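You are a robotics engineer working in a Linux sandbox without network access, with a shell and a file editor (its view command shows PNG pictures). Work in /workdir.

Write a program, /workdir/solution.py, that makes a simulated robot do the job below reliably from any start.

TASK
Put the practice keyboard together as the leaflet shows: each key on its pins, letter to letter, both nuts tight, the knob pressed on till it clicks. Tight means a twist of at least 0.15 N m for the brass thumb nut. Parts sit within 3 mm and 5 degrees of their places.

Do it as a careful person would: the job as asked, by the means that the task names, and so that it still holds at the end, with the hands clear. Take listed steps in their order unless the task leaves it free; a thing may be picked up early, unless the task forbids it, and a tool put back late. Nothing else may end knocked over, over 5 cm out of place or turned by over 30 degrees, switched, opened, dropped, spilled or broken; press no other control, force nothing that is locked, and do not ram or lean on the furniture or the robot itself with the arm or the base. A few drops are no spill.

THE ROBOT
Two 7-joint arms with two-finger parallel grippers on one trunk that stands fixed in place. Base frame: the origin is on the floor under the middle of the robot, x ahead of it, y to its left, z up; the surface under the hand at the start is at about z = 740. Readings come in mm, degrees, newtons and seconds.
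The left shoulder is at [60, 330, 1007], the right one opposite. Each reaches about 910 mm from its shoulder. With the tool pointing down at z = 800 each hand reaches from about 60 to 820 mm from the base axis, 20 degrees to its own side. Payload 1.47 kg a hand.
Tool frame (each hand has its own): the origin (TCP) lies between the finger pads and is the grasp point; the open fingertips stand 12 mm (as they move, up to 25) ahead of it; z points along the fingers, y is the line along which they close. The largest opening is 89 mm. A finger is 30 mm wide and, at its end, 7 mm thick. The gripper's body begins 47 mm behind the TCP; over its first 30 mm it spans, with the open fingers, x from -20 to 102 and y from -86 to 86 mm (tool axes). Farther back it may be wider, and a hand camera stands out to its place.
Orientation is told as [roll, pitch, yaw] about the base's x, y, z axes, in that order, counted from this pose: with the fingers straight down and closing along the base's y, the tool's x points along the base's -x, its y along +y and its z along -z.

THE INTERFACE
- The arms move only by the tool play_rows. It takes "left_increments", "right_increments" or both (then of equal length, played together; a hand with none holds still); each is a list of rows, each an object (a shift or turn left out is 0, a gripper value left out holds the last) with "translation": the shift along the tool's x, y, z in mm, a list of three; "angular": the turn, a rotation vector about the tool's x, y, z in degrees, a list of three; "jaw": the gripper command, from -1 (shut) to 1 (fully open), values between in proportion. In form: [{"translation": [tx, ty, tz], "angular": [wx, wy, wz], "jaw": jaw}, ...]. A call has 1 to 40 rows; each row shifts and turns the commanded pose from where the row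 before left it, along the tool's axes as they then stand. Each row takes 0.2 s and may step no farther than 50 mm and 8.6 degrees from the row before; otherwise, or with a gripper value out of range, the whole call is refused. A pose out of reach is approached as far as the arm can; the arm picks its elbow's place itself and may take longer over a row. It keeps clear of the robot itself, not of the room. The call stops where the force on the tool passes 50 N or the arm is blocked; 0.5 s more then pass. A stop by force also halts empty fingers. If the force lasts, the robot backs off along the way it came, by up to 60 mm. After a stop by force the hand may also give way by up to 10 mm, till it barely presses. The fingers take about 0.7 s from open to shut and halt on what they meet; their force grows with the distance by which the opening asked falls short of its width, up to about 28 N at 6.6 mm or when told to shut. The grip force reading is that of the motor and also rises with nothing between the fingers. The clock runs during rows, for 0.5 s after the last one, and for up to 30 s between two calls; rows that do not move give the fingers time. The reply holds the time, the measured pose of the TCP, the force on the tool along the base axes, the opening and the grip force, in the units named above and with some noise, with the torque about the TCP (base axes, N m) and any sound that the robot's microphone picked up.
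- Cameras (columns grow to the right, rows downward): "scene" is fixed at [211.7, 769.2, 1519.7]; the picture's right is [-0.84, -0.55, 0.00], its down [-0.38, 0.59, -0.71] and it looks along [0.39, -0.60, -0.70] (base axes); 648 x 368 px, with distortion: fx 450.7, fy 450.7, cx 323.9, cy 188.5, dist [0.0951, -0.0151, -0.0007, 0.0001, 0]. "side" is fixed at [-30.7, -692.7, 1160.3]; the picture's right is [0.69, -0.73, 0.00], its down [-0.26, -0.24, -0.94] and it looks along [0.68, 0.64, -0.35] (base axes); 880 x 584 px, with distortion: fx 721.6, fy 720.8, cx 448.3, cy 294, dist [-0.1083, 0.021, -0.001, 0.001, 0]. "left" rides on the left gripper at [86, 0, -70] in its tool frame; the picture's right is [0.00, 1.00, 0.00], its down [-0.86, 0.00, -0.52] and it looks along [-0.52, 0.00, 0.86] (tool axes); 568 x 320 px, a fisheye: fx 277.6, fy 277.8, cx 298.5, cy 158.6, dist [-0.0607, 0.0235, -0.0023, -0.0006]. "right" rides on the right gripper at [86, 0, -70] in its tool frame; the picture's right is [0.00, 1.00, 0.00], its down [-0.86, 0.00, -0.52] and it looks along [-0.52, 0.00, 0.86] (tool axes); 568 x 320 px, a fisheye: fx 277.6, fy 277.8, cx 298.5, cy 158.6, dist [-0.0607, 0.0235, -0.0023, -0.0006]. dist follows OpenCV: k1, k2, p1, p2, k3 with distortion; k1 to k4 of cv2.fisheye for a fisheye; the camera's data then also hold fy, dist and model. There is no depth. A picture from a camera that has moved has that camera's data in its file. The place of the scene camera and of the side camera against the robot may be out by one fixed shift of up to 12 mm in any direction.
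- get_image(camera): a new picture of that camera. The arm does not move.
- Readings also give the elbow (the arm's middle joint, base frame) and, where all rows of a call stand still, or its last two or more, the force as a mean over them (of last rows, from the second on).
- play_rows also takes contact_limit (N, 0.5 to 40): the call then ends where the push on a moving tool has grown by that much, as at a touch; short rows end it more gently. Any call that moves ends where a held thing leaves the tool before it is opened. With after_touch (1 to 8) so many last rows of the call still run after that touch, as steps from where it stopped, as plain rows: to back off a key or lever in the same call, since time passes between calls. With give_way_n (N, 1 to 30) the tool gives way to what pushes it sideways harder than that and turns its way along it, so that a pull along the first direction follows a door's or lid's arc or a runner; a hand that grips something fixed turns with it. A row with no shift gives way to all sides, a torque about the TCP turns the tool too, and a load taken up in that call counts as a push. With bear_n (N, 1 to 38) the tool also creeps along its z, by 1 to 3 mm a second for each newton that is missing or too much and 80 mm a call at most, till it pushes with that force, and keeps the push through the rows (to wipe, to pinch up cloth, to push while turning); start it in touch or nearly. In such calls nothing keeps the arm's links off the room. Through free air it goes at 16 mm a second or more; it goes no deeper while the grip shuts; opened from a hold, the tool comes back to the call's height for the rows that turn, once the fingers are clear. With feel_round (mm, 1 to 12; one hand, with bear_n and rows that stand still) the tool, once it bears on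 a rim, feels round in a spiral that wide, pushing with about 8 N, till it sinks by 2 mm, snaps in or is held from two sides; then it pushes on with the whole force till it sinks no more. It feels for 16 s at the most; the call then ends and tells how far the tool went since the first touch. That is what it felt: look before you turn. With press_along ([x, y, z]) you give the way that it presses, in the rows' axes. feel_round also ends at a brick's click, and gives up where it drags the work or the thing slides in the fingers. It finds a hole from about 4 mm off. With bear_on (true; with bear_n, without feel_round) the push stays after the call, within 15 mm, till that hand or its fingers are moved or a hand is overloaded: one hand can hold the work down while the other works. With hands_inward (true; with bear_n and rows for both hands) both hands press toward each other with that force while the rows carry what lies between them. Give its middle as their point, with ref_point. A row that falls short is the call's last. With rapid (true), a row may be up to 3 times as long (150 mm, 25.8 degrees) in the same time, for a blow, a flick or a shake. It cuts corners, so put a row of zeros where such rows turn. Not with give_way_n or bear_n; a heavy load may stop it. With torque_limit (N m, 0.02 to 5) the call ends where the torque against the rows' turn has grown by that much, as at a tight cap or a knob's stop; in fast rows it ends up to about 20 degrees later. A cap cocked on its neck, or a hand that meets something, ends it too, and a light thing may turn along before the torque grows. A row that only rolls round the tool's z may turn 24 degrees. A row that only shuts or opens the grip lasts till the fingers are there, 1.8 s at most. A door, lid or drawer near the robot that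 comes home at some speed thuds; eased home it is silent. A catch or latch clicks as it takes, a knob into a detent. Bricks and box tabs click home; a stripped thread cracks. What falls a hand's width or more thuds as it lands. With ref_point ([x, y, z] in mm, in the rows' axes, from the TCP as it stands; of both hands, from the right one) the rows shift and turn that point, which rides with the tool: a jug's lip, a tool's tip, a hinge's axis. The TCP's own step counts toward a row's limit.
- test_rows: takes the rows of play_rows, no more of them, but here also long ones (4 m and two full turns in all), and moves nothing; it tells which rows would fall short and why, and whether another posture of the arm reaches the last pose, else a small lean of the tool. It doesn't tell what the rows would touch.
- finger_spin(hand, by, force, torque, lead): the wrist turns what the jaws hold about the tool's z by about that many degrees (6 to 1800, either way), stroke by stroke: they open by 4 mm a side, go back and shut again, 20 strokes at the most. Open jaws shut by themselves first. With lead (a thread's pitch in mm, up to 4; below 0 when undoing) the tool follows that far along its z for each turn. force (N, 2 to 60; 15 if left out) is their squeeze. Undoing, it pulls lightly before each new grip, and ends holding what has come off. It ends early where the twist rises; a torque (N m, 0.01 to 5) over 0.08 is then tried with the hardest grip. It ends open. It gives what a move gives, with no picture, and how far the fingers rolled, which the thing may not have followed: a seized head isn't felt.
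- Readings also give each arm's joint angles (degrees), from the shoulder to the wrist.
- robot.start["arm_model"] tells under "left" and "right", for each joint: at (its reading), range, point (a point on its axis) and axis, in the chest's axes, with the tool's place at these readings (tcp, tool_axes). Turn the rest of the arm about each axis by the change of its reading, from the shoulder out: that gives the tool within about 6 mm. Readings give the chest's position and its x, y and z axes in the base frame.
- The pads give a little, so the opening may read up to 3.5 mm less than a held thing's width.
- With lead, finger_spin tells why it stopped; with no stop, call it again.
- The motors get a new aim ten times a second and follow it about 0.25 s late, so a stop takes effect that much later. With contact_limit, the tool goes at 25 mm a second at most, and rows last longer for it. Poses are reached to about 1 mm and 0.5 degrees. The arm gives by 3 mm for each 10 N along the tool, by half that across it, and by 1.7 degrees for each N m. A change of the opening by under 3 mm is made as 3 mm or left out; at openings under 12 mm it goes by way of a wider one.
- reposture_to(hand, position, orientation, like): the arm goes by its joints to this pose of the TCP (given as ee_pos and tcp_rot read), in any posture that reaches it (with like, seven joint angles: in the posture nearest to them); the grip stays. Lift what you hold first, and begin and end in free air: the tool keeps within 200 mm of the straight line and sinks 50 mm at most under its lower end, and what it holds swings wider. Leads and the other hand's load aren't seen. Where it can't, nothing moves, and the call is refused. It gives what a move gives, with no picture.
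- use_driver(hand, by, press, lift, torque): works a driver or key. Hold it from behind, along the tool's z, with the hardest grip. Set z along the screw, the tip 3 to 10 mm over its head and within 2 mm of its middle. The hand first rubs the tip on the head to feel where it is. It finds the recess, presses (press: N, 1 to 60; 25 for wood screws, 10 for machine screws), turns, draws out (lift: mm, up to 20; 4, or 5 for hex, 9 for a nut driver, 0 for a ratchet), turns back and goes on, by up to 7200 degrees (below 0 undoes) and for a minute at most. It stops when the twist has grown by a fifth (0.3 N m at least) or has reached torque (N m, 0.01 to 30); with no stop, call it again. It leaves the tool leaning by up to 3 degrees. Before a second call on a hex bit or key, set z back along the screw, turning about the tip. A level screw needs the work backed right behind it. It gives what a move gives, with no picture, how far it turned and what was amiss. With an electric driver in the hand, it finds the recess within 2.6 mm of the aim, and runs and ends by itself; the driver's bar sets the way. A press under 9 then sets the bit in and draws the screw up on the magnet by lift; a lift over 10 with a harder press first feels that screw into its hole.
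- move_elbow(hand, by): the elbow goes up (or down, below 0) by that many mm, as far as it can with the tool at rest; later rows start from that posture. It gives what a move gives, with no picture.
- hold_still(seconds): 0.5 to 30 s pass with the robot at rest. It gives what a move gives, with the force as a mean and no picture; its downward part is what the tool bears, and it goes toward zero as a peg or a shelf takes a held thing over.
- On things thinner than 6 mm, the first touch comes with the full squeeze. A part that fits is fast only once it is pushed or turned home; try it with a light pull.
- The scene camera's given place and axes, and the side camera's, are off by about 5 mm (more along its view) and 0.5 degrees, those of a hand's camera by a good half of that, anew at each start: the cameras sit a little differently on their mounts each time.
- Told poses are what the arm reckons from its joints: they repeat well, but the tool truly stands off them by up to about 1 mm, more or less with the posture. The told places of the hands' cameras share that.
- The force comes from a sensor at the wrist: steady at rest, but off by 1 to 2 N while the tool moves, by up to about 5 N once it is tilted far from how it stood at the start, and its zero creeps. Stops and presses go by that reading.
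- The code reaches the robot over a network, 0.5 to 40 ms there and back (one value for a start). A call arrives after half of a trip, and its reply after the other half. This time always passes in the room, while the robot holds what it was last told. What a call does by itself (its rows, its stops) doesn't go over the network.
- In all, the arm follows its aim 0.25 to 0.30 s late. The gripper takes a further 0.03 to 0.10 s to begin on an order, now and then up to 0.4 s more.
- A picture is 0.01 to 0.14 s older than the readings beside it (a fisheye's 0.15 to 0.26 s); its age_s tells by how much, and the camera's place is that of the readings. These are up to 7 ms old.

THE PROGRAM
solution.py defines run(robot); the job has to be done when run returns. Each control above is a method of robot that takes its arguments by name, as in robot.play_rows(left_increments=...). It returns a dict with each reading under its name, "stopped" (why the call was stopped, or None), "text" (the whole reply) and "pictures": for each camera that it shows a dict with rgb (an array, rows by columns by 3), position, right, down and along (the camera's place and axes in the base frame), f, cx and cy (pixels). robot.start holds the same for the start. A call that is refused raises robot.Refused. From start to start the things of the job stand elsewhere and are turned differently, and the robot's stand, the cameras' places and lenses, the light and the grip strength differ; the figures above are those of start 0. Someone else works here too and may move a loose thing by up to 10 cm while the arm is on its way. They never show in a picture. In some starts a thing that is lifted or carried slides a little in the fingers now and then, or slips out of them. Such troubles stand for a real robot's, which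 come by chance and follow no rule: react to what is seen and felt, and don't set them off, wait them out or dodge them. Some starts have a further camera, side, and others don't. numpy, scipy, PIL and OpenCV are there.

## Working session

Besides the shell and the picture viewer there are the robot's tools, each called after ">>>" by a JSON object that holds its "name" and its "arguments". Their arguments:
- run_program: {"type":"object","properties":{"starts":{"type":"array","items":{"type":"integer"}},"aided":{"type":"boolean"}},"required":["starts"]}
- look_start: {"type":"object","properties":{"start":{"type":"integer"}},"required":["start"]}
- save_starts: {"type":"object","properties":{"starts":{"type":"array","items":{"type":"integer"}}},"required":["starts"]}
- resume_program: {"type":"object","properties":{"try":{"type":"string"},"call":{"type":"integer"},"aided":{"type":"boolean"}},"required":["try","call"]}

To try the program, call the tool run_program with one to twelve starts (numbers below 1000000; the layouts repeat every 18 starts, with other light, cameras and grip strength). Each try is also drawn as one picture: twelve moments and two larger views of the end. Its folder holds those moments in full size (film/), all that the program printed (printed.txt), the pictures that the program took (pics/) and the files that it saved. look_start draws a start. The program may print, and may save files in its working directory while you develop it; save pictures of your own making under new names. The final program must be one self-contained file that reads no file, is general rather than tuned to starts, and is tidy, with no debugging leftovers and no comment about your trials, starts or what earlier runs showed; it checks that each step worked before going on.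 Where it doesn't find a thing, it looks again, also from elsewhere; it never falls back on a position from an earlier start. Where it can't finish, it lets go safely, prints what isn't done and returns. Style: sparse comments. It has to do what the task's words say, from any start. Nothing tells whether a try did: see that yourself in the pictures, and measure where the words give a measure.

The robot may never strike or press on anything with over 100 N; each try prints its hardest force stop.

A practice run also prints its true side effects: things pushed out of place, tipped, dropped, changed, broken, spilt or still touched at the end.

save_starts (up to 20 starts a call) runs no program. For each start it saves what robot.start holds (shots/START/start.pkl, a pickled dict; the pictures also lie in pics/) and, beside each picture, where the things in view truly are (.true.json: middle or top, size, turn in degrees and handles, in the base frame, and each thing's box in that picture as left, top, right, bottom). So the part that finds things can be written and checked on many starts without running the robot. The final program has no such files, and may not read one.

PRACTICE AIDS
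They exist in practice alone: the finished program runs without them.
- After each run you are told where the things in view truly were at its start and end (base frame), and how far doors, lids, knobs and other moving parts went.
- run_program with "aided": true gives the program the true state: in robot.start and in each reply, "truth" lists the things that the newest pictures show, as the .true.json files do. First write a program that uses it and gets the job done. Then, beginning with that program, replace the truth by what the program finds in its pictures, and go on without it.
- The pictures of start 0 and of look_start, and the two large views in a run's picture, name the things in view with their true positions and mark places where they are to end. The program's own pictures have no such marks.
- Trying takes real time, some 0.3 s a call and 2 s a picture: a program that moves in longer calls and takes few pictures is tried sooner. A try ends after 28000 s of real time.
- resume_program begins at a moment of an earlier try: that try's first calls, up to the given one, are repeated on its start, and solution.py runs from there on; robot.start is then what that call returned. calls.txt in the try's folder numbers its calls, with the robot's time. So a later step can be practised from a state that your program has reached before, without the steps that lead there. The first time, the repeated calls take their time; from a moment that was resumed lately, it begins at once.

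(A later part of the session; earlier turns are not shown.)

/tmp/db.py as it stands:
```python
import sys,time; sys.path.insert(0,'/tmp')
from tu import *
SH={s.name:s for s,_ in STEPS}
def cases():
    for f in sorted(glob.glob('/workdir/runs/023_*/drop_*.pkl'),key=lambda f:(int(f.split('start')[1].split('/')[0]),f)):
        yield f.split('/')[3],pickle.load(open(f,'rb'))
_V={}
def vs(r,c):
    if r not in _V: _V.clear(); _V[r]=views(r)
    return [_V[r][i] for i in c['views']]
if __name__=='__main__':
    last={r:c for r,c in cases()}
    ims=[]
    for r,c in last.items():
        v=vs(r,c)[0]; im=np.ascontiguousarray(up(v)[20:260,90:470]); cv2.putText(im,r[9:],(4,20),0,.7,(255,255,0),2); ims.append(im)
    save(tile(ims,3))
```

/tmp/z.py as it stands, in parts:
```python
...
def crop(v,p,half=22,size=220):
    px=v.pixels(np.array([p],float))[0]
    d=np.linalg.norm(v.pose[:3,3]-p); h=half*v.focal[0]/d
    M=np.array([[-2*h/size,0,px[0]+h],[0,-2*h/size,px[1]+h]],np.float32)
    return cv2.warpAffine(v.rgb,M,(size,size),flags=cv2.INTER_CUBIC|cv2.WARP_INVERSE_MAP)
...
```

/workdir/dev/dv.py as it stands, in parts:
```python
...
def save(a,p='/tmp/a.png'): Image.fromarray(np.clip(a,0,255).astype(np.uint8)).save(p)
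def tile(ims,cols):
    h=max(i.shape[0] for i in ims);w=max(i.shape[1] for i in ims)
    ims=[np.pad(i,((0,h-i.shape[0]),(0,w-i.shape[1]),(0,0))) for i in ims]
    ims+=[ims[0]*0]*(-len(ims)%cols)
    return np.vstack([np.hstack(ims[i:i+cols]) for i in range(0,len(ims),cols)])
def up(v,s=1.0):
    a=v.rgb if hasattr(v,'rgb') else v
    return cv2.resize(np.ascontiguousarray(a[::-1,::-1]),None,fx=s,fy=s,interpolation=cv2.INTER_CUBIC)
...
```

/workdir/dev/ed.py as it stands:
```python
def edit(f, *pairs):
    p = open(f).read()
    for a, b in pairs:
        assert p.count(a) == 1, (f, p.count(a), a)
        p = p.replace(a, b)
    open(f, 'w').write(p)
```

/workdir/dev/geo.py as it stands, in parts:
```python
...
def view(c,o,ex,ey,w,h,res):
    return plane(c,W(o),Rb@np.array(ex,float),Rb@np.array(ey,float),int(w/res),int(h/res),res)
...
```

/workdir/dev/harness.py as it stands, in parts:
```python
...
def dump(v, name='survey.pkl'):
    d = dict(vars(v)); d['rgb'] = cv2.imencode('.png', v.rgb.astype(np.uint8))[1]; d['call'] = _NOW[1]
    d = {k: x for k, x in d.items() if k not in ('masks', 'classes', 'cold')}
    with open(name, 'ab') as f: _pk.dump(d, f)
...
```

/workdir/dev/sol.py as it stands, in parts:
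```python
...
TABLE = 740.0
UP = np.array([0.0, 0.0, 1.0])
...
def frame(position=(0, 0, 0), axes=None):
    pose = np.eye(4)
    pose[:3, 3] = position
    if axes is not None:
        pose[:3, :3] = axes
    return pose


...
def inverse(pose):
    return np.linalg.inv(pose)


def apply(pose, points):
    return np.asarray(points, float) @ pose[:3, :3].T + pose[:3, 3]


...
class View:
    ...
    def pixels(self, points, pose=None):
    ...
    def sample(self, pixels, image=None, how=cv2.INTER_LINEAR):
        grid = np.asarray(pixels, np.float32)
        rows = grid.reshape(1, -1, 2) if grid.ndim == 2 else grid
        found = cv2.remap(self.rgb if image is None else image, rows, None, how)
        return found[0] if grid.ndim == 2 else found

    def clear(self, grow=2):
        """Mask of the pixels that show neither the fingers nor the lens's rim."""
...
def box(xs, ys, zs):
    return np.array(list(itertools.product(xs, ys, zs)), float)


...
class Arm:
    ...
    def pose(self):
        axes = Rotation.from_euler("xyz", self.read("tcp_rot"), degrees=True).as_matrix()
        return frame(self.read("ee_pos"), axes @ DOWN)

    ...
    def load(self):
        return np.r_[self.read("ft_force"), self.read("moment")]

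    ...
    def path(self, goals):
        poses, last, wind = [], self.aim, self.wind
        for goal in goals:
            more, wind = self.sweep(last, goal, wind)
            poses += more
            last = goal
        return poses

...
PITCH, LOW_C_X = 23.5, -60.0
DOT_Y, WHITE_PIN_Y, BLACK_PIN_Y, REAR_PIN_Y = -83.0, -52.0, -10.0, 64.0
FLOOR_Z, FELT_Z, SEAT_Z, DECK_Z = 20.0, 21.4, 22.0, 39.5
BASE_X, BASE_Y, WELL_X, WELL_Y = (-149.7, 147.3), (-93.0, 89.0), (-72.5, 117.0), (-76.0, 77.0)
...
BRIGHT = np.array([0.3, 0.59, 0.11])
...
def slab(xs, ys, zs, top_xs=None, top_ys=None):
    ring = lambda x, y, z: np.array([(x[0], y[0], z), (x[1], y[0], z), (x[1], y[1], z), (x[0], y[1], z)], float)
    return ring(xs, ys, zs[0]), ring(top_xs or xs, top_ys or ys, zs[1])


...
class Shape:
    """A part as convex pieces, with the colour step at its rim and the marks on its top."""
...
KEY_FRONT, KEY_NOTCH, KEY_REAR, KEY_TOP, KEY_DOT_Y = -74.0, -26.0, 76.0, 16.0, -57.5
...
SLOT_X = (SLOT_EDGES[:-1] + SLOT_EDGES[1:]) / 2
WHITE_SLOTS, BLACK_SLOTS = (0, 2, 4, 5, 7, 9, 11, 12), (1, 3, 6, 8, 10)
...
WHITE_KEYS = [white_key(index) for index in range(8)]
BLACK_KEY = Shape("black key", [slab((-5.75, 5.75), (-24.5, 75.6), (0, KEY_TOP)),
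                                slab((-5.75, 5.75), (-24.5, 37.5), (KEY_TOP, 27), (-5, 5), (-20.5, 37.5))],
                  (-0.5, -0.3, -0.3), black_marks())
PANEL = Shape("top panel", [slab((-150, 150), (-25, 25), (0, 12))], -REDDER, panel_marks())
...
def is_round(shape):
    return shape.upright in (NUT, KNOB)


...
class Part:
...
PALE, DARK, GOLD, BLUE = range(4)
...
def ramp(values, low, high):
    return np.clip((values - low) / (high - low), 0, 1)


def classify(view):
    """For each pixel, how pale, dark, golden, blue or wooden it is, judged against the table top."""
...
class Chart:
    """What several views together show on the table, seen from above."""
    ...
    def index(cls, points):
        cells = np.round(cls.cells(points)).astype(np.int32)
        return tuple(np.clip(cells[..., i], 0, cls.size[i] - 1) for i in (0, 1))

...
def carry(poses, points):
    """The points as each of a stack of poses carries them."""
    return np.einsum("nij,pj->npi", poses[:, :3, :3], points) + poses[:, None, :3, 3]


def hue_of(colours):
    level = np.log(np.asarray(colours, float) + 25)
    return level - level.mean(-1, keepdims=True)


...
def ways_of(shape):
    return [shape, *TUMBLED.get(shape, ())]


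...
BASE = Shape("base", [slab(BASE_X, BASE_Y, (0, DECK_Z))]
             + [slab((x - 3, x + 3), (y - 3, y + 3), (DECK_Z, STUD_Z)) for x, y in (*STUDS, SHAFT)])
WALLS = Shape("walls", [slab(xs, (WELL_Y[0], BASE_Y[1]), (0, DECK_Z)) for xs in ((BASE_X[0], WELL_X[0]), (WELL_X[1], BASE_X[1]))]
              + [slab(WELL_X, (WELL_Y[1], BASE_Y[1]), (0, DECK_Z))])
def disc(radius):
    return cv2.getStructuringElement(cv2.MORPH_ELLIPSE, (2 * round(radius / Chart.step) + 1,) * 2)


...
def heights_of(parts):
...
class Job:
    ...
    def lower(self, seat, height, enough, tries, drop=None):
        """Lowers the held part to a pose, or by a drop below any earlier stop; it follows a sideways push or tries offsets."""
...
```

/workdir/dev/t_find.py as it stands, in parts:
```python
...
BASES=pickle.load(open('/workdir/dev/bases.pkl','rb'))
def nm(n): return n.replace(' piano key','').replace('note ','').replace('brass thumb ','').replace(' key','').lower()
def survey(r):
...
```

```bash
cd /workdir/dev; cat /tmp/ps.py | head -60; cat > /tmp/st.py <<'E'
import sys; sys.path.insert(0,'/tmp')
from db import *
import sol
PIN_Z = 35.0
PINS = ([(LOW_C_X + i * PITCH, WHITE_PIN_Y) for i in range(8)] + [(SLOT_X[slot], BLACK_PIN_Y) for slot in BLACK_SLOTS]
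        + [(x, REAR_PIN_Y) for x in SLOT_X])
KEYBED = Shape("base", [slab(BASE_X, BASE_Y, (0, FELT_Z))] + WALLS.pieces + BASE.pieces[1:]
               + [slab((x - 2, x + 2), (y - 2, y + 2), (FELT_Z, PIN_Z)) for x, y in PINS])
def known_of(c):
    return [Part(KEYBED,c['base'])]+[Part(SH[n],c['base']@frame(p)) for n,p in c['fitted']]+[Part(SH[n],p) for n,p in c['loose']]
if __name__=='__main__':
    ims=[]
    for r,c in cases():
        if (r[9:],c['name']) in (('4','nut'),('7','nut'),('10','knob'),('9','knob')):
            v=vs(r,c)[0]; k=classify(v)[0]
            im=np.ascontiguousarray(up(v)[20:280,90:470])
            cl=(np.clip(k[...,:1]*(255,255,255)+k[...,1:2]*(255,0,255)+k[...,2:3]*(255,200,0)+k[...,3:4]*(0,0,255),0,255)).astype(np.uint8)[::-1,::-1][20:280,90:470]
            ims+=[cv2.resize(im,None,fx=1.6,fy=1.6,interpolation=cv2.INTER_CUBIC),cv2.resize(np.ascontiguousarray(cl),None,fx=1.6,fy=1.6)]
    save(tile(ims,2))
E
python3 /tmp/st.py
```

```text
import sys,gzip,glob,re; sys.path.insert(0,'/workdir/dev')
from dv import *
def base_at(r,n):
    S=sorted((int(re.findall(r'state_(\d+)',f)[0]),f) for f in glob.glob(f'/workdir/runs/{r}/state_*.pkl'))
    return pickle.load(gzip.open([f for c,f in S if c>=n][0]))['base']
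def draw(v,pts,s=2,col=(0,255,0),a=None):
    if a is None: a=cv2.resize(255*(v.rgb/255)**0.7,None,fx=s,fy=s,interpolation=cv2.INTER_CUBIC)
    for q in v.pixels(pts): cv2.circle(a,tuple(((q+.5)*s-.5).round().astype(int).tolist()),1,col,-1)
    return a
if __name__=='__main__':
  ims=[]
  for r,k in (('014_start36',62),('014_start46',72),('014_start46',73),('014_start47',60)):
    v=views(r)[k]; seat=base_at(r,v.call)@frame((-2,64,DECK_Z))
    fit=fit_shape([v],PANEL,seat,(0.4,0.4,3,.2,1.5,.3),((6,4),(2,1.5))); o=PANEL.outline(v,fit.pose); P=apply(fit.pose,o.points)
    print(fit.x,fit.share(),fit.share('rim'),fit.share('stripe'),fit.share('hole'))
    a=draw(v,P[fit.good],2); a=draw(v,P[~fit.good],2,(255,0,0),a); ims.append(a[::-1,::-1][100:500,100:1000])
  save(tile(ims,2))
```

View /tmp/a.png

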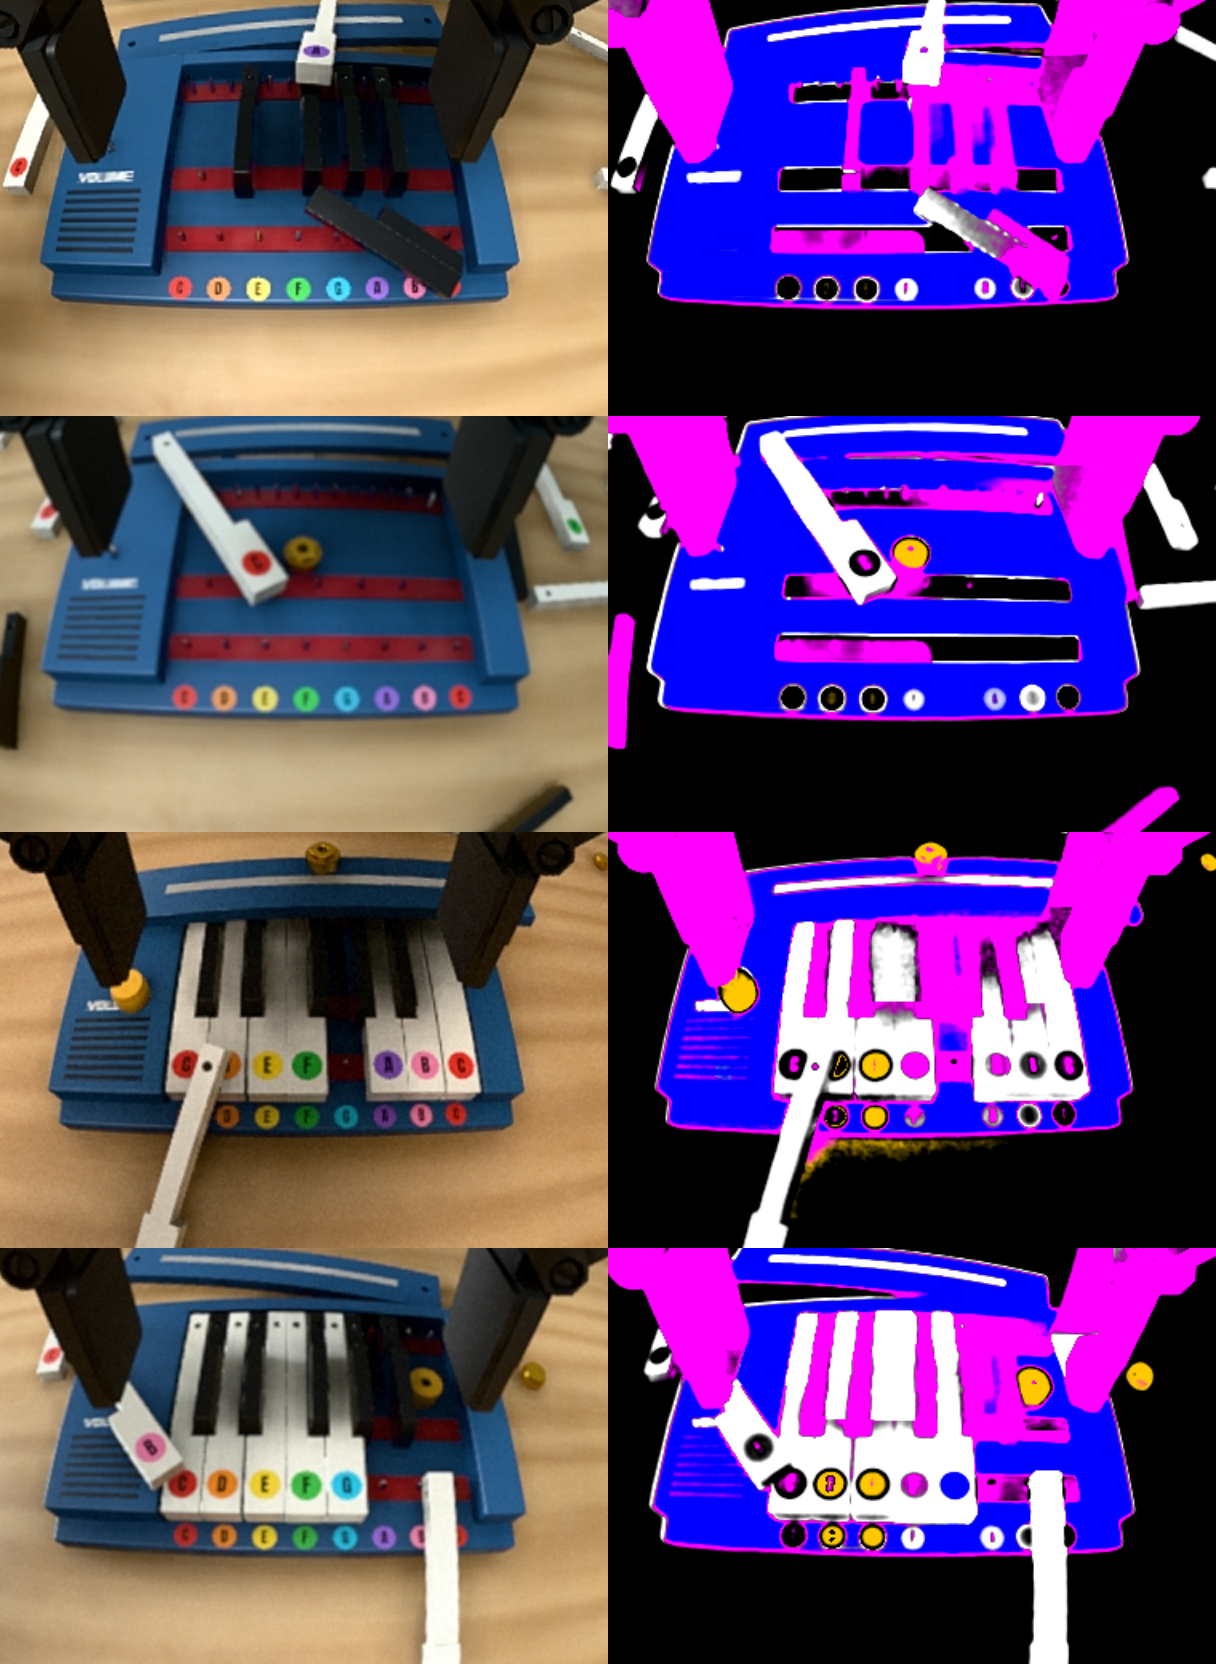

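```bash
cd /workdir/dev; cat > /tmp/st2.py <<'E'
import sys; sys.path.insert(0,'/tmp')
from st import *

def colour_of(shape):
    return GOLD if is_round(shape) else DARK if shape.upright is BLACK_KEY else PALE

def core(shape, inset=0.65):
    """Points spread through the inside of a part; of the panel, along its stripe."""
    if shape is PANEL:
        return box(np.linspace(-105, 105, 24), (0,), (12,))
    points = shape.edges.points
    middles = np.array([np.vstack(piece).mean(0) for piece in shape.pieces])
    ...

def evidence(view, shape, known):
    kind = colour_of(shape)
    classes, wood = classify(view)
    share = classes[..., kind]
    if kind == DARK:
        soft = cv2.GaussianBlur(view.rgb, (0, 0), 0.8)
        light = soft @ BRIGHT
        share = ramp(np.ptp(hue_of(soft), axis=-1), 0.5, 0.3) * ramp(light / np.median(light[wood > 0.6]), 0.5, 0.35)
    ours = np.zeros(share.shape, np.uint8)
    for part in known:
        if shape is not PANEL and colour_of(part.shape) == kind and part.shape.name not in ("base", "top panel"):
            for piece in part.shape.pieces:
                rim = view.pixels(apply(part.pose, np.linspace(*np.vstack(piece)[None], 1)))
    return share

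if __name__=='__main__':
    ims=[]
    for r,c in cases():
        if (r[9:],c['name']) in (('4','nut'),('7','nut'),('10','knob'),('9','knob'),('3','G'),('0','B'),('1','A'),('11','nut')):
            v=vs(r,c)[0 if r[9:]!='4' else 2]; k=evidence(v,BLACK_KEY,[])
            im=np.ascontiguousarray(up(v)[20:280,90:470])
            cl=np.dstack([k*255]*3).astype(np.uint8)[::-1,::-1][20:280,90:470]
            ims+=[im,cl]
    save(tile(ims,4))
E
python3 /tmp/st2.py
```

```text
(no output)
```

View /tmp/a.png

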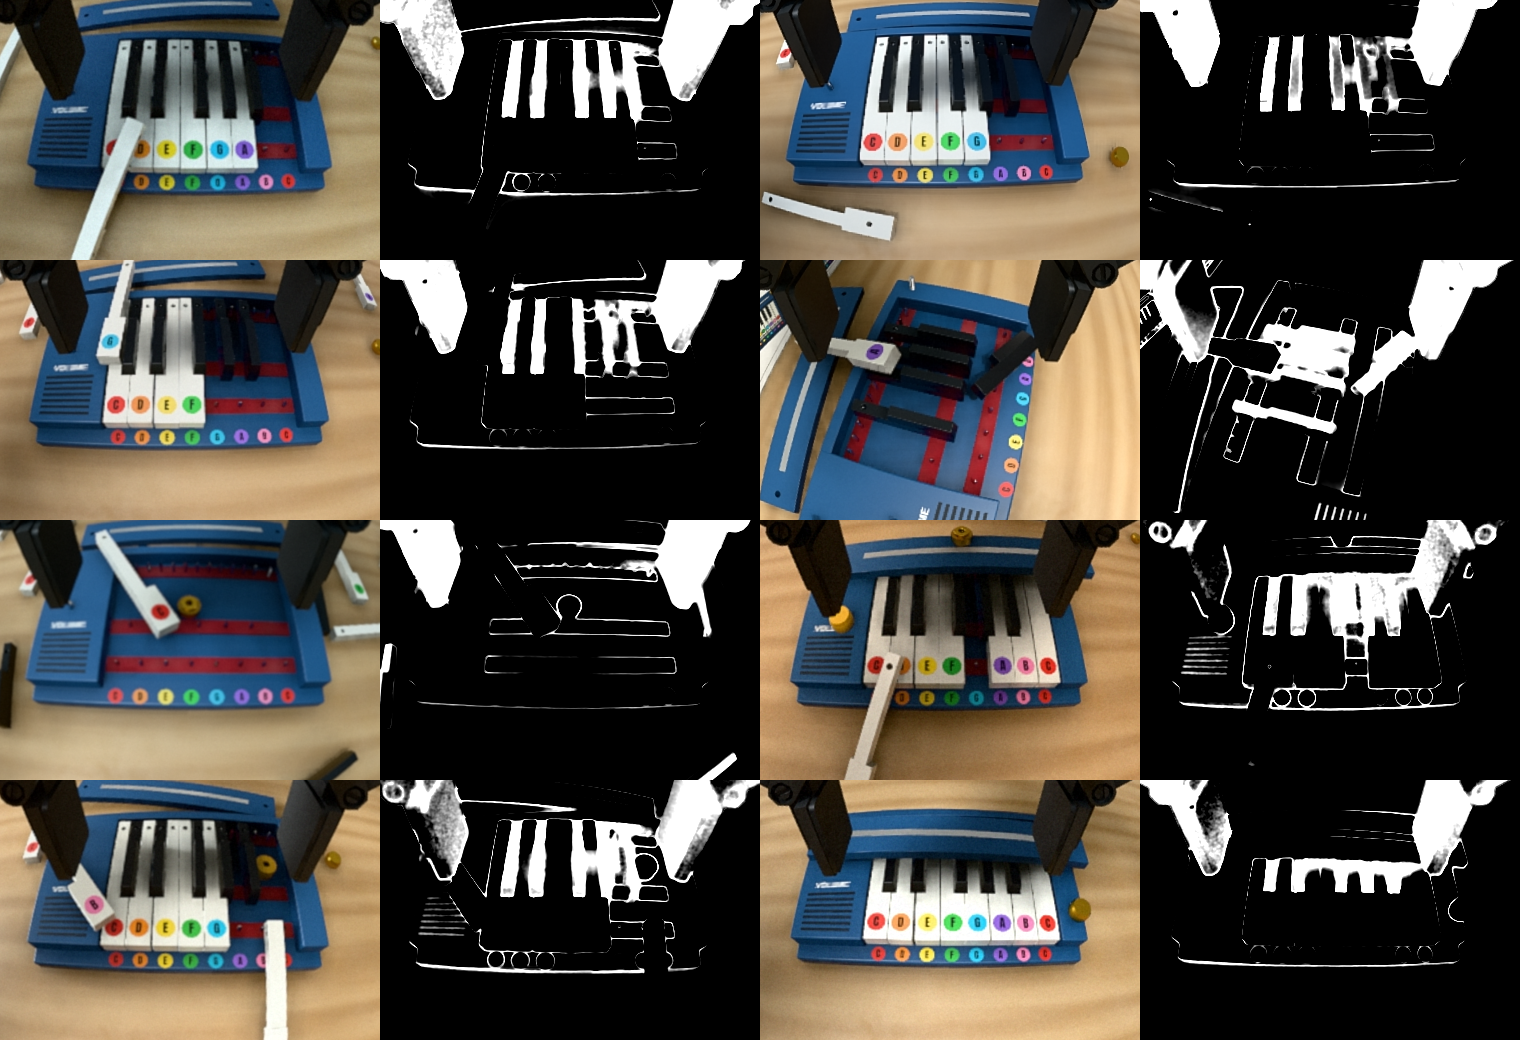

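```bash
cd /workdir/dev; cat > /tmp/st2.py <<'E'
import sys; sys.path.insert(0,'/tmp')
from st import *

def colour_of(shape):
    return GOLD if is_round(shape) else DARK if shape.upright is BLACK_KEY else None if shape in (PANEL, KEYBED) else PALE

def evidence(view, shape, known):
    """For each pixel: 1 where it has the part's colour and no known part accounts for that, -1 where it has another."""
    classes, wood = classify(view)
    kind = colour_of(shape)
    share = classes[..., kind or PALE]
    if kind == DARK:
        soft = cv2.GaussianBlur(view.rgb, (0, 0), 0.8)
        light = soft @ BRIGHT
        share = ramp(np.ptp(hue_of(soft), axis=-1), 0.45, 0.25) * ramp(light / np.median(light[wood > 0.6]), 0.5, 0.35)
    fresh = np.ones(share.shape, np.uint8)
    for part in known:
        if kind is not None and colour_of(part.shape) == kind:
            for piece in part.shape.pieces:
                corners = view.pixels(apply(part.pose, np.vstack(piece)))
                cv2.fillConvexPoly(fresh, cv2.convexHull(np.round(corners).astype(np.int32)), 0)
    return ((share * cv2.erode(fresh, np.ones((5, 5), np.uint8)) - 0.7 * (1 - share)) * view.clear()).astype(np.float32)

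def probes(shape, count):
    """Points inside a part, or on the panel's stripe, and the step to either side that leads clear of it."""
    if shape is PANEL:
        return box(np.linspace(-108, 108, count), (0,), (12,)), np.array([0, 15, 0])
    points = np.random.default_rng(0).uniform(shape.low, shape.high, (20 * count, 3))
    inside = np.any([(points @ faces[:, :3].T + faces[:, 3]).max(1) < -1 for faces in shape.faces], 0)
    return points[inside][:count], np.array([np.ptp(shape.corners[:, 0]) / 2 + 20, 0, 0])

def resting(heights, shape, places, points):
    """The poses in which a part would come to rest at these places: x, y, yaw, and more height and tilt."""
    poses = np.tile(np.eye(4), (len(places), 1, 1))
    poses[:, :3, :3] = Rotation.from_euler("z", places[:, 2:3], degrees=True).as_matrix()
    poses[:, :2, 3] = places[:, :2]
    points = points - shape.middle
    ground = heights[Chart.index(carry(poses, points))] - shape.low[2] + shape.middle[2]
    axis = 0 if shape is PANEL else 1
    slopes = np.linspace(-0.5, 0.5, 21) * (not is_round(shape))
    lifts = np.array([(ground - slope * points[:, axis]).max(1) + 2 * abs(slope) for slope in slopes])
    tilts = np.arcsin(slopes[lifts.argmin(0)]) + np.radians(places[:, 4])
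    poses[:, :3, :3] = poses[:, :3, :3] @ Rotation.from_rotvec(tilts[:, None] * np.cross(np.eye(3)[axis], UP)).as_matrix()
    poses[:, 2, 3] = TABLE + lifts.min(0) + places[:, 3]
    return poses @ frame(-shape.middle), ground.max(1) > shape.middle[2] - shape.low[2]

def find_stray(views, shape, base, known):
    heights, images = cv2.dilate(heights_of(known), disc(2)), [evidence(view, shape, known) for view in views]
    rng = np.random.default_rng(0)
    def best(way, places, count, keep):
        inside, aside = probes(way, count)
        poses, held = resting(heights, way, places, inside * (1, 1, 0))
        def seen(points):
            points = carry(poses, points)
            return np.array([view.sample(view.pixels(points), image).mean(1) for view, image in zip(views, images)]).mean(0)
        middle = inside[::3] * (aside == 0) + way.middle * (aside != 0)
        merits = seen(inside) - np.maximum(np.maximum(seen(middle + aside), seen(middle - aside)), 0) - 0.001 * (places[:, 3:] ** 2).sum(1)
        order = np.argsort(-merits)[:keep]
        return places[order], Part(way, poses[order[0]], merits[order[0]])
    places = np.zeros((30000, 5))
    places[:, :3] = rng.uniform((-190, -140, 0), (190, 140, 360), (30000, 3))
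    places[:, :2] = apply(base, places[:, :3] * (1, 1, 0))[:, :2]
    rough = best(shape, places, 24, 60)[0]
    found = []
    for way in ways_of(shape):
        places = np.vstack([rough, rough + (0, 0, 180, 0, 0)])
        for spread in (6, 4, 2.5, 1.5, 1):
            places = np.resize(places, (2000, 5)) + rng.normal(0, spread, (2000, 5)) * (1, 1, 0.6, 0.3, 0.3)
            places, part = best(way, places, 90, 40)
        found.append(part)
    return found

def ov(v,p):
    c=p.centre; half=30 if is_round(p.shape) else 170 if p.shape is PANEL else 95
    size=250; px=v.pixels(np.array([c],float))[0]; h=half*v.focal[0]/np.linalg.norm(v.pose[:3,3]-c)
    a=np.ascontiguousarray(crop(v,c,half,size))
    for q in v.pixels(apply(p.pose,p.shape.edges.points)):
        a[tuple(np.clip(np.round((px+h-q)*size/2/h).astype(int),0,size-1)[::-1])]=(0,255,0)
    return a
if __name__=='__main__':
    np.set_printoptions(precision=1,suppress=True,linewidth=200)
    ims=[]; out=[]
    for n,(r,c) in enumerate(cases()):
        if len(sys.argv)>1 and n%2!=int(sys.argv[1]): continue
        V=vs(r,c); t=time.time(); F=find_stray(V,SH[c['name']],c['base'],known_of(c)); p=max(F,key=merit_of)
        T=[x for x in c['truth'] or [] if x['name'].lower().replace('note ','').replace(' piano key','').replace('brass thumb ','')==c['name'].lower().replace(' key','')]
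        T=min(T,key=lambda x:math.dist(x['centre'],p.centre),default=None)
        print(n,r[9:],c['name'],[f'{q.shape.angle}:{q.merit:.2f}' for q in F],apply(inverse(c['base']),p.centre),'|',T and (apply(inverse(p.pose),T['centre'])-p.shape.middle,T['tilt']),round(time.time()-t,1),flush=True)
        out.append((n,[ov(v,p) for v in V[::2]]))
    pickle.dump(out,open(f'/tmp/so{sys.argv[1]}.pkl','wb'))
E
export OMP_NUM_THREADS=1 OPENBLAS_NUM_THREADS=1; (python3 /tmp/st2.py 0 > /tmp/o0 2>&1 & python3 /tmp/st2.py 1 > /tmp/o1 2>&1; wait); cat /tmp/o0 /tmp/o1 | sort -n
```

```text
0 0 B ['0:0.70', '90:0.74', '180:0.63', '-90:0.73'] [ -77.8 -127.9   31.6] | (array([  1. , -24.5,  -9.2]), 84) 5.1
1 0 high C ['0:0.56', '90:0.66', '180:0.56', '-90:0.66'] [ -69.4 -113.2   37.2] | (array([ -55.5, -136.3,  -36.9]), 0) 4.9
2 0 knob ['0:0.32', '90:0.28', '180:0.33'] [-106.3   65.2   45.6] | None 3.9
3 1 A ['0:0.66', '90:0.65', '180:0.67', '-90:0.67'] [-110.6 -123.1   14.4] | (array([-0.8, -7.3, -6.4]), 180) 4.9
4 1 B ['0:0.87', '90:0.91', '180:0.87', '-90:0.88'] [104.9  36.4  49.8] | (array([ 4.3,  1.9, -2.8]), 0) 5.6
5 1 knob ['0:0.14', '90:0.09', '180:0.14'] [-74.8 -26.8  45.7] | None 4.0
6 2 high C ['0:0.88', '90:0.89', '180:0.88', '-90:0.89'] [-81.2  72.7  51.9] | (array([-4.6, 30.9, -4.8]), 0) 5.0
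7 2 nut ['0:0.94', '90:0.98', '180:0.93'] [ 66.2 -37.7  49. ] | (array([-0.3, -2. , -3. ]), 0) 4.3
8 2 top panel ['0:0.70'] [60.1 76.7 60.9] | (array([31.9,  3.2,  2.8]), 1) 2.2
9 3 G ['0:0.67', '90:0.70', '180:0.66', '-90:0.68'] [-69.3  77.7  51.4] | (array([-3.8, 17.9, -5.6]), 0) 5.2
10 3 A ['0:0.89', '90:0.90', '180:0.89', '-90:0.90'] [ 56.2 -98.9  31. ] | (array([ 1.4, -5.4, -3.8]), 102) 4.6
11 3 knob ['0:-0.02', '90:-0.02', '180:-0.02'] [157.  127.1  22.8] | None 4.0
12 4 black key ['0:0.82', '90:0.75', '180:0.78', '-90:0.72'] [ 67.5 -62.6  43.8] | (array([ 4.8,  3.9, -8.9]), 79) 5.0
13 4 A ['0:0.88', '90:0.88', '180:0.86', '-90:0.88'] [ 30.9 105.3  46.7] | (array([-2.7, 12.4, -3. ]), 16) 4.9
14 4 nut ['0:-0.18', '90:-0.18', '180:-0.18'] [-161.9  119.7   18.9] | (array([ 447.4, -302.2,  -12.9]), 90) 3.9
15 5 A ['0:0.42', '90:0.39', '180:0.42', '-90:0.45'] [ 34.  -41.1  51.3] | (array([-0.9,  4.8, -5.5]), 0) 4.8
16 5 B ['0:0.84', '90:0.78', '180:0.72', '-90:0.77'] [-105.7   73.4   47.4] | (array([ 0.8,  0.6, -0.4]), 0) 5.1
17 5 knob ['0:0.65', '90:0.67', '180:0.64'] [-22.7 -86.6  34. ] | None 4.1
18 6 B ['0:0.35', '90:0.39', '180:0.30', '-90:0.40'] [-49.8  16.4  62.3] | (array([ 3.2, 13.8, -5.6]), 0) 4.7
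19 6 high C ['0:0.69', '90:0.72', '180:0.69', '-90:0.72'] [-156.4  -15.2   49.6] | (array([-1.2, 22.6, -4. ]), 0) 5.0
20 6 knob ['0:1.00', '90:0.99', '180:1.00'] [131.2 -35.3  46.6] | None 4.1
21 7 black key ['0:0.02', '90:-0.04', '180:0.01', '-90:-0.05'] [176.5  59.9  14.3] | (array([ 7.7, 11.9, -8.7]), 90) 4.7
22 7 low C ['0:0.90', '90:0.94', '180:0.89', '-90:0.92'] [-64.9  51.3  52.5] | (array([  3.6, -17. ,  -8.8]), 9) 4.6
23 7 black key ['0:-0.01', '90:-0.06', '180:-0.02', '-90:-0.07'] [178.   66.2  13.2] | (array([10.4, 18.1, -7.3]), 90) 5.0
24 7 nut ['0:0.90', '90:0.90', '180:0.88'] [ 6.5  7.1 31.9] | (array([ 1.6,  0.2, -3.9]), 180) 5.1
25 8 nut ['0:-0.18', '90:-0.18', '180:-0.18'] [-144.9  138.     6.8] | (array([102.2, 403.4,   1.2]), 180) 4.0
26 8 knob ['0:0.95', '90:0.97', '180:0.96'] [19.6 79.9 63.4] | None 3.3
27 8 nut ['0:1.00', '90:1.00', '180:1.00'] [18.1 78.6 62.6] | (array([ -87.1, -150.3,  -34.5]), 0) 5.1
28 9 top panel ['0:0.94'] [21.5 66.  56.5] | (array([-2.2, -0.4,  0.3]), 4) 2.4
29 9 nut ['0:0.29', '90:0.50', '180:0.32'] [18.  93.  56.4] | (array([  5. , -12.4,  14.7]), 176) 5.1
30 9 knob ['0:0.51', '90:0.53', '180:0.54'] [-99.8 -12.7  45. ] | None 5.0
31 10 A ['0:0.83', '90:0.83', '180:0.84', '-90:0.83'] [  92.2 -107.5   26.5] | (array([ 0.5, -8. , -3.6]), 90) 6.3
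32 10 B ['0:0.71', '90:0.76', '180:0.72', '-90:0.74'] [  91.3 -119.2   26. ] | (array([ 204.1, -127.9,    9.1]), 11) 6.2
33 10 knob ['0:0.96', '90:0.98', '180:0.96'] [92.3 18.2 32.5] | None 5.1
34 11 top panel ['0:0.97'] [ 7.6 30.9 54.1] | (array([-1.1,  0.6,  0.9]), 0) 2.5
35 11 nut ['0:0.77', '90:0.80', '180:0.78'] [138.4 -47.7  51.1] | (array([ 0.8, -0.5, -4.1]), 0) 4.7
36 11 knob ['0:0.72', '90:0.77', '180:0.74'] [139.1 -46.8  50.3] | None 4.9
```

```bash
cd /workdir/dev; python3 - <<'E'
from ed import edit
edit('/tmp/st2.py',('''    points = np.random.default_rng(0).uniform(shape.low, shape.high, (20 * count, 3))
    inside = np.any([(points @ faces[:, :3].T + faces[:, 3]).max(1) < -1 for faces in shape.faces], 0)
    return points[inside][:count],''','''    points = np.random.default_rng(0).uniform(shape.low, shape.high, (100 * count, 3))
    depth = lambda points: -np.min([(points @ faces[:, :3].T + faces[:, 3]).max(1) for faces in shape.faces], 0)
    keep = (depth(points) > 0.3) & (depth(points + 2 * UP) < 0)
    if shape in WHITE_KEYS:
        keep &= np.hypot(points[:, 0], points[:, 1] - KEY_DOT_Y) > 9.5
    return points[keep][:count],'''),('places, 90, 40)','places, 150, 40)'),("cv2.dilate(heights_of(known), disc(2))","heights_of(known)"))
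E
export OMP_NUM_THREADS=1 OPENBLAS_NUM_THREADS=1; (python3 /tmp/st2.py 0 > /tmp/o0 2>&1 & python3 /tmp/st2.py 1 > /tmp/o1 2>&1; wait); cat /tmp/o0 /tmp/o1 | sort -n
cat > /tmp/sv.py <<'E'
import sys; sys.path.insert(0,'/tmp')
from db import *
O=dict(pickle.load(open('/tmp/so0.pkl','rb'))+pickle.load(open('/tmp/so1.pkl','rb')))
ims=[]
for n in map(int,sys.argv[1:]):
    for a in O[n]: cv2.putText(a,str(n),(4,20),0,.7,(255,255,0),2); ims.append(a)
save(tile(ims,6))
E
python3 /tmp/sv.py 0 2 4 5 6 8 9 12 13 15 17 18 19 21 29 30 32 11
```

```text
0 0 B ['0:0.60', '90:0.68', '180:0.62', '-90:0.66'] [ -72.6 -120.    32.7] | (array([  1.7, -15.3,  -7. ]), 84) 7.5
1 0 high C ['0:0.51', '90:0.66', '180:0.52', '-90:0.66'] [ -64.7 -105.8   36.9] | (array([ 61.5, 125.8, -31.3]), 0) 10.0
2 0 knob ['0:0.27', '90:0.21', '180:0.25'] [-105.6   63.8   43.2] | None 5.8
3 1 A ['0:0.71', '90:0.67', '180:0.70', '-90:0.69'] [-118.3 -123.3    7.7] | (array([ 2.1, -0.3,  0.3]), 180) 9.7
4 1 B ['0:0.89', '90:0.85', '180:0.87', '-90:0.86'] [104.8  34.2  46.4] | (array([ 3.5, -0.3,  0.6]), 0) 7.0
5 1 knob ['0:0.06', '90:0.02', '180:0.05'] [-74.1 -29.3  45.2] | None 6.0
6 2 high C ['0:0.96', '90:0.90', '180:0.90', '-90:0.90'] [-85.2  42.7  48.5] | (array([ 1.5, -0.7, -1.5]), 0) 8.9
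7 2 nut ['0:0.88', '90:0.88', '180:0.93'] [ 66.2 -36.5  44.6] | (array([-1.2,  2.5,  1.4]), 0) 5.6
8 2 top panel ['0:0.48'] [-15.8 -35.2  44.7] | (array([ 46. , 111.8,  19. ]), 1) 3.5
9 3 G ['0:0.61', '90:0.62', '180:0.58', '-90:0.59'] [-72.4  60.9  48.9] | (array([-5.1,  1. , -2. ]), 0) 6.6
10 3 A ['0:0.83', '90:0.89', '180:0.81', '-90:0.87'] [  53. -101.   29.] | (array([ 1.8, -1.3, -2.8]), 102) 8.6
11 3 knob ['0:-0.03', '90:-0.04', '180:-0.04'] [153.1 125.5  22.3] | None 7.4
12 4 black key ['0:0.78', '90:0.74', '180:0.64', '-90:0.69'] [ 60.2 -61.8  30.9] | (array([-7. ,  0.1,  5.1]), 79) 6.3
13 4 A ['0:0.91', '90:0.86', '180:0.90', '-90:0.86'] [ 31.  115.2  39.8] | (array([-1.2,  1. ,  0.6]), 16) 9.1
14 4 nut ['0:-0.18', '90:-0.17', '180:-0.18'] [-165.8  134.2   11.9] | (array([-538.6,  133.5,   -5.9]), 90) 5.0
15 5 A ['0:0.58', '90:0.40', '180:0.59', '-90:0.46'] [ 30.7 -40.   46.4] | (array([-1.9,  1.6, -0.5]), 0) 8.1
16 5 B ['0:0.80', '90:0.72', '180:0.68', '-90:0.70'] [-105.4   71.1   45.6] | (array([1.6, 2.7, 1.4]), 0) 6.6
17 5 knob ['0:0.73', '90:0.67', '180:0.68'] [-21.4 -86.   29.5] | None 7.5
18 6 B ['0:0.25', '90:0.35', '180:0.32', '-90:0.30'] [-58.4  25.6  57.3] | (array([ -1.1, -26.2,  -3.6]), 0) 7.9
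19 6 high C ['0:0.83', '90:0.75', '180:0.77', '-90:0.75'] [-142.2  -32.8   46.9] | (array([-0.6, -0.3,  0.1]), 0) 10.3
20 6 knob ['0:0.97', '90:0.94', '180:0.94'] [130.9 -35.6  45. ] | None 5.9
21 7 black key ['0:0.06', '90:-0.06', '180:-0.03', '-90:-0.07'] [171.1  43.8  10.7] | (array([-0.3,  2.8, -4.7]), 90) 9.5
22 7 low C ['0:0.98', '90:0.87', '180:0.83', '-90:0.87'] [-51.4  38.7  45.9] | (array([-1. ,  0.4, -2. ]), 9) 7.0
23 7 black key ['0:0.04', '90:-0.07', '180:-0.06', '-90:-0.09'] [171.3  44.   10.9] | (array([-0.3,  2.4, -4.9]), 90) 10.0
24 7 nut ['0:0.87', '90:0.87', '180:0.92'] [ 7.6  7.7 27.9] | (array([-0.6,  0.1,  0.1]), 180) 5.9
25 8 nut ['0:-0.18', '90:-0.18', '180:-0.18'] [-140.9  130.9   11.8] | (array([ -9.8, 409.2,  -3.9]), 180) 7.8
26 8 knob ['0:0.98', '90:0.91', '180:0.93'] [20.  79.8 57.5] | None 6.2
27 8 nut ['0:0.99', '90:0.97', '180:1.00'] [19.1 79.5 58.5] | (array([ 143.5, -100.1,  -29.7]), 0) 8.0
28 9 top panel ['0:0.82'] [41.6 65.5 57.8] | (array([17.9, -0.3,  0.5]), 4) 2.4
29 9 nut ['0:0.38', '90:0.58', '180:0.43'] [20.1 85.6 59.3] | (array([ 3.8, -4.6, 11.6]), 176) 6.2
30 9 knob ['0:0.50', '90:0.57', '180:0.46'] [20.6 87.4 58.1] | None 5.8
31 10 A ['0:0.80', '90:0.83', '180:0.83', '-90:0.83'] [  88.4 -108.5   29.8] | (array([-3.8,  7.4, -7.7]), 90) 6.3
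32 10 B ['0:0.65', '90:0.74', '180:0.74', '-90:0.71'] [  91.4 -120.6   25.7] | (array([-206.9,  124.7,   10.9]), 11) 6.7
33 10 knob ['0:0.98', '90:0.93', '180:0.95'] [91.2 17.2 29.4] | None 5.0
34 11 top panel ['0:0.97'] [ 8.7 31.3 54.3] | (array([ 0. , -1.1,  0.7]), 0) 2.6
35 11 nut ['0:0.80', '90:0.79', '180:0.81'] [138.7 -47.3  47. ] | (array([-0.1, -0.5, -0. ]), 0) 5.2
36 11 knob ['0:0.77', '90:0.72', '180:0.71'] [137.5 -47.7  46.3] | None 5.7
```

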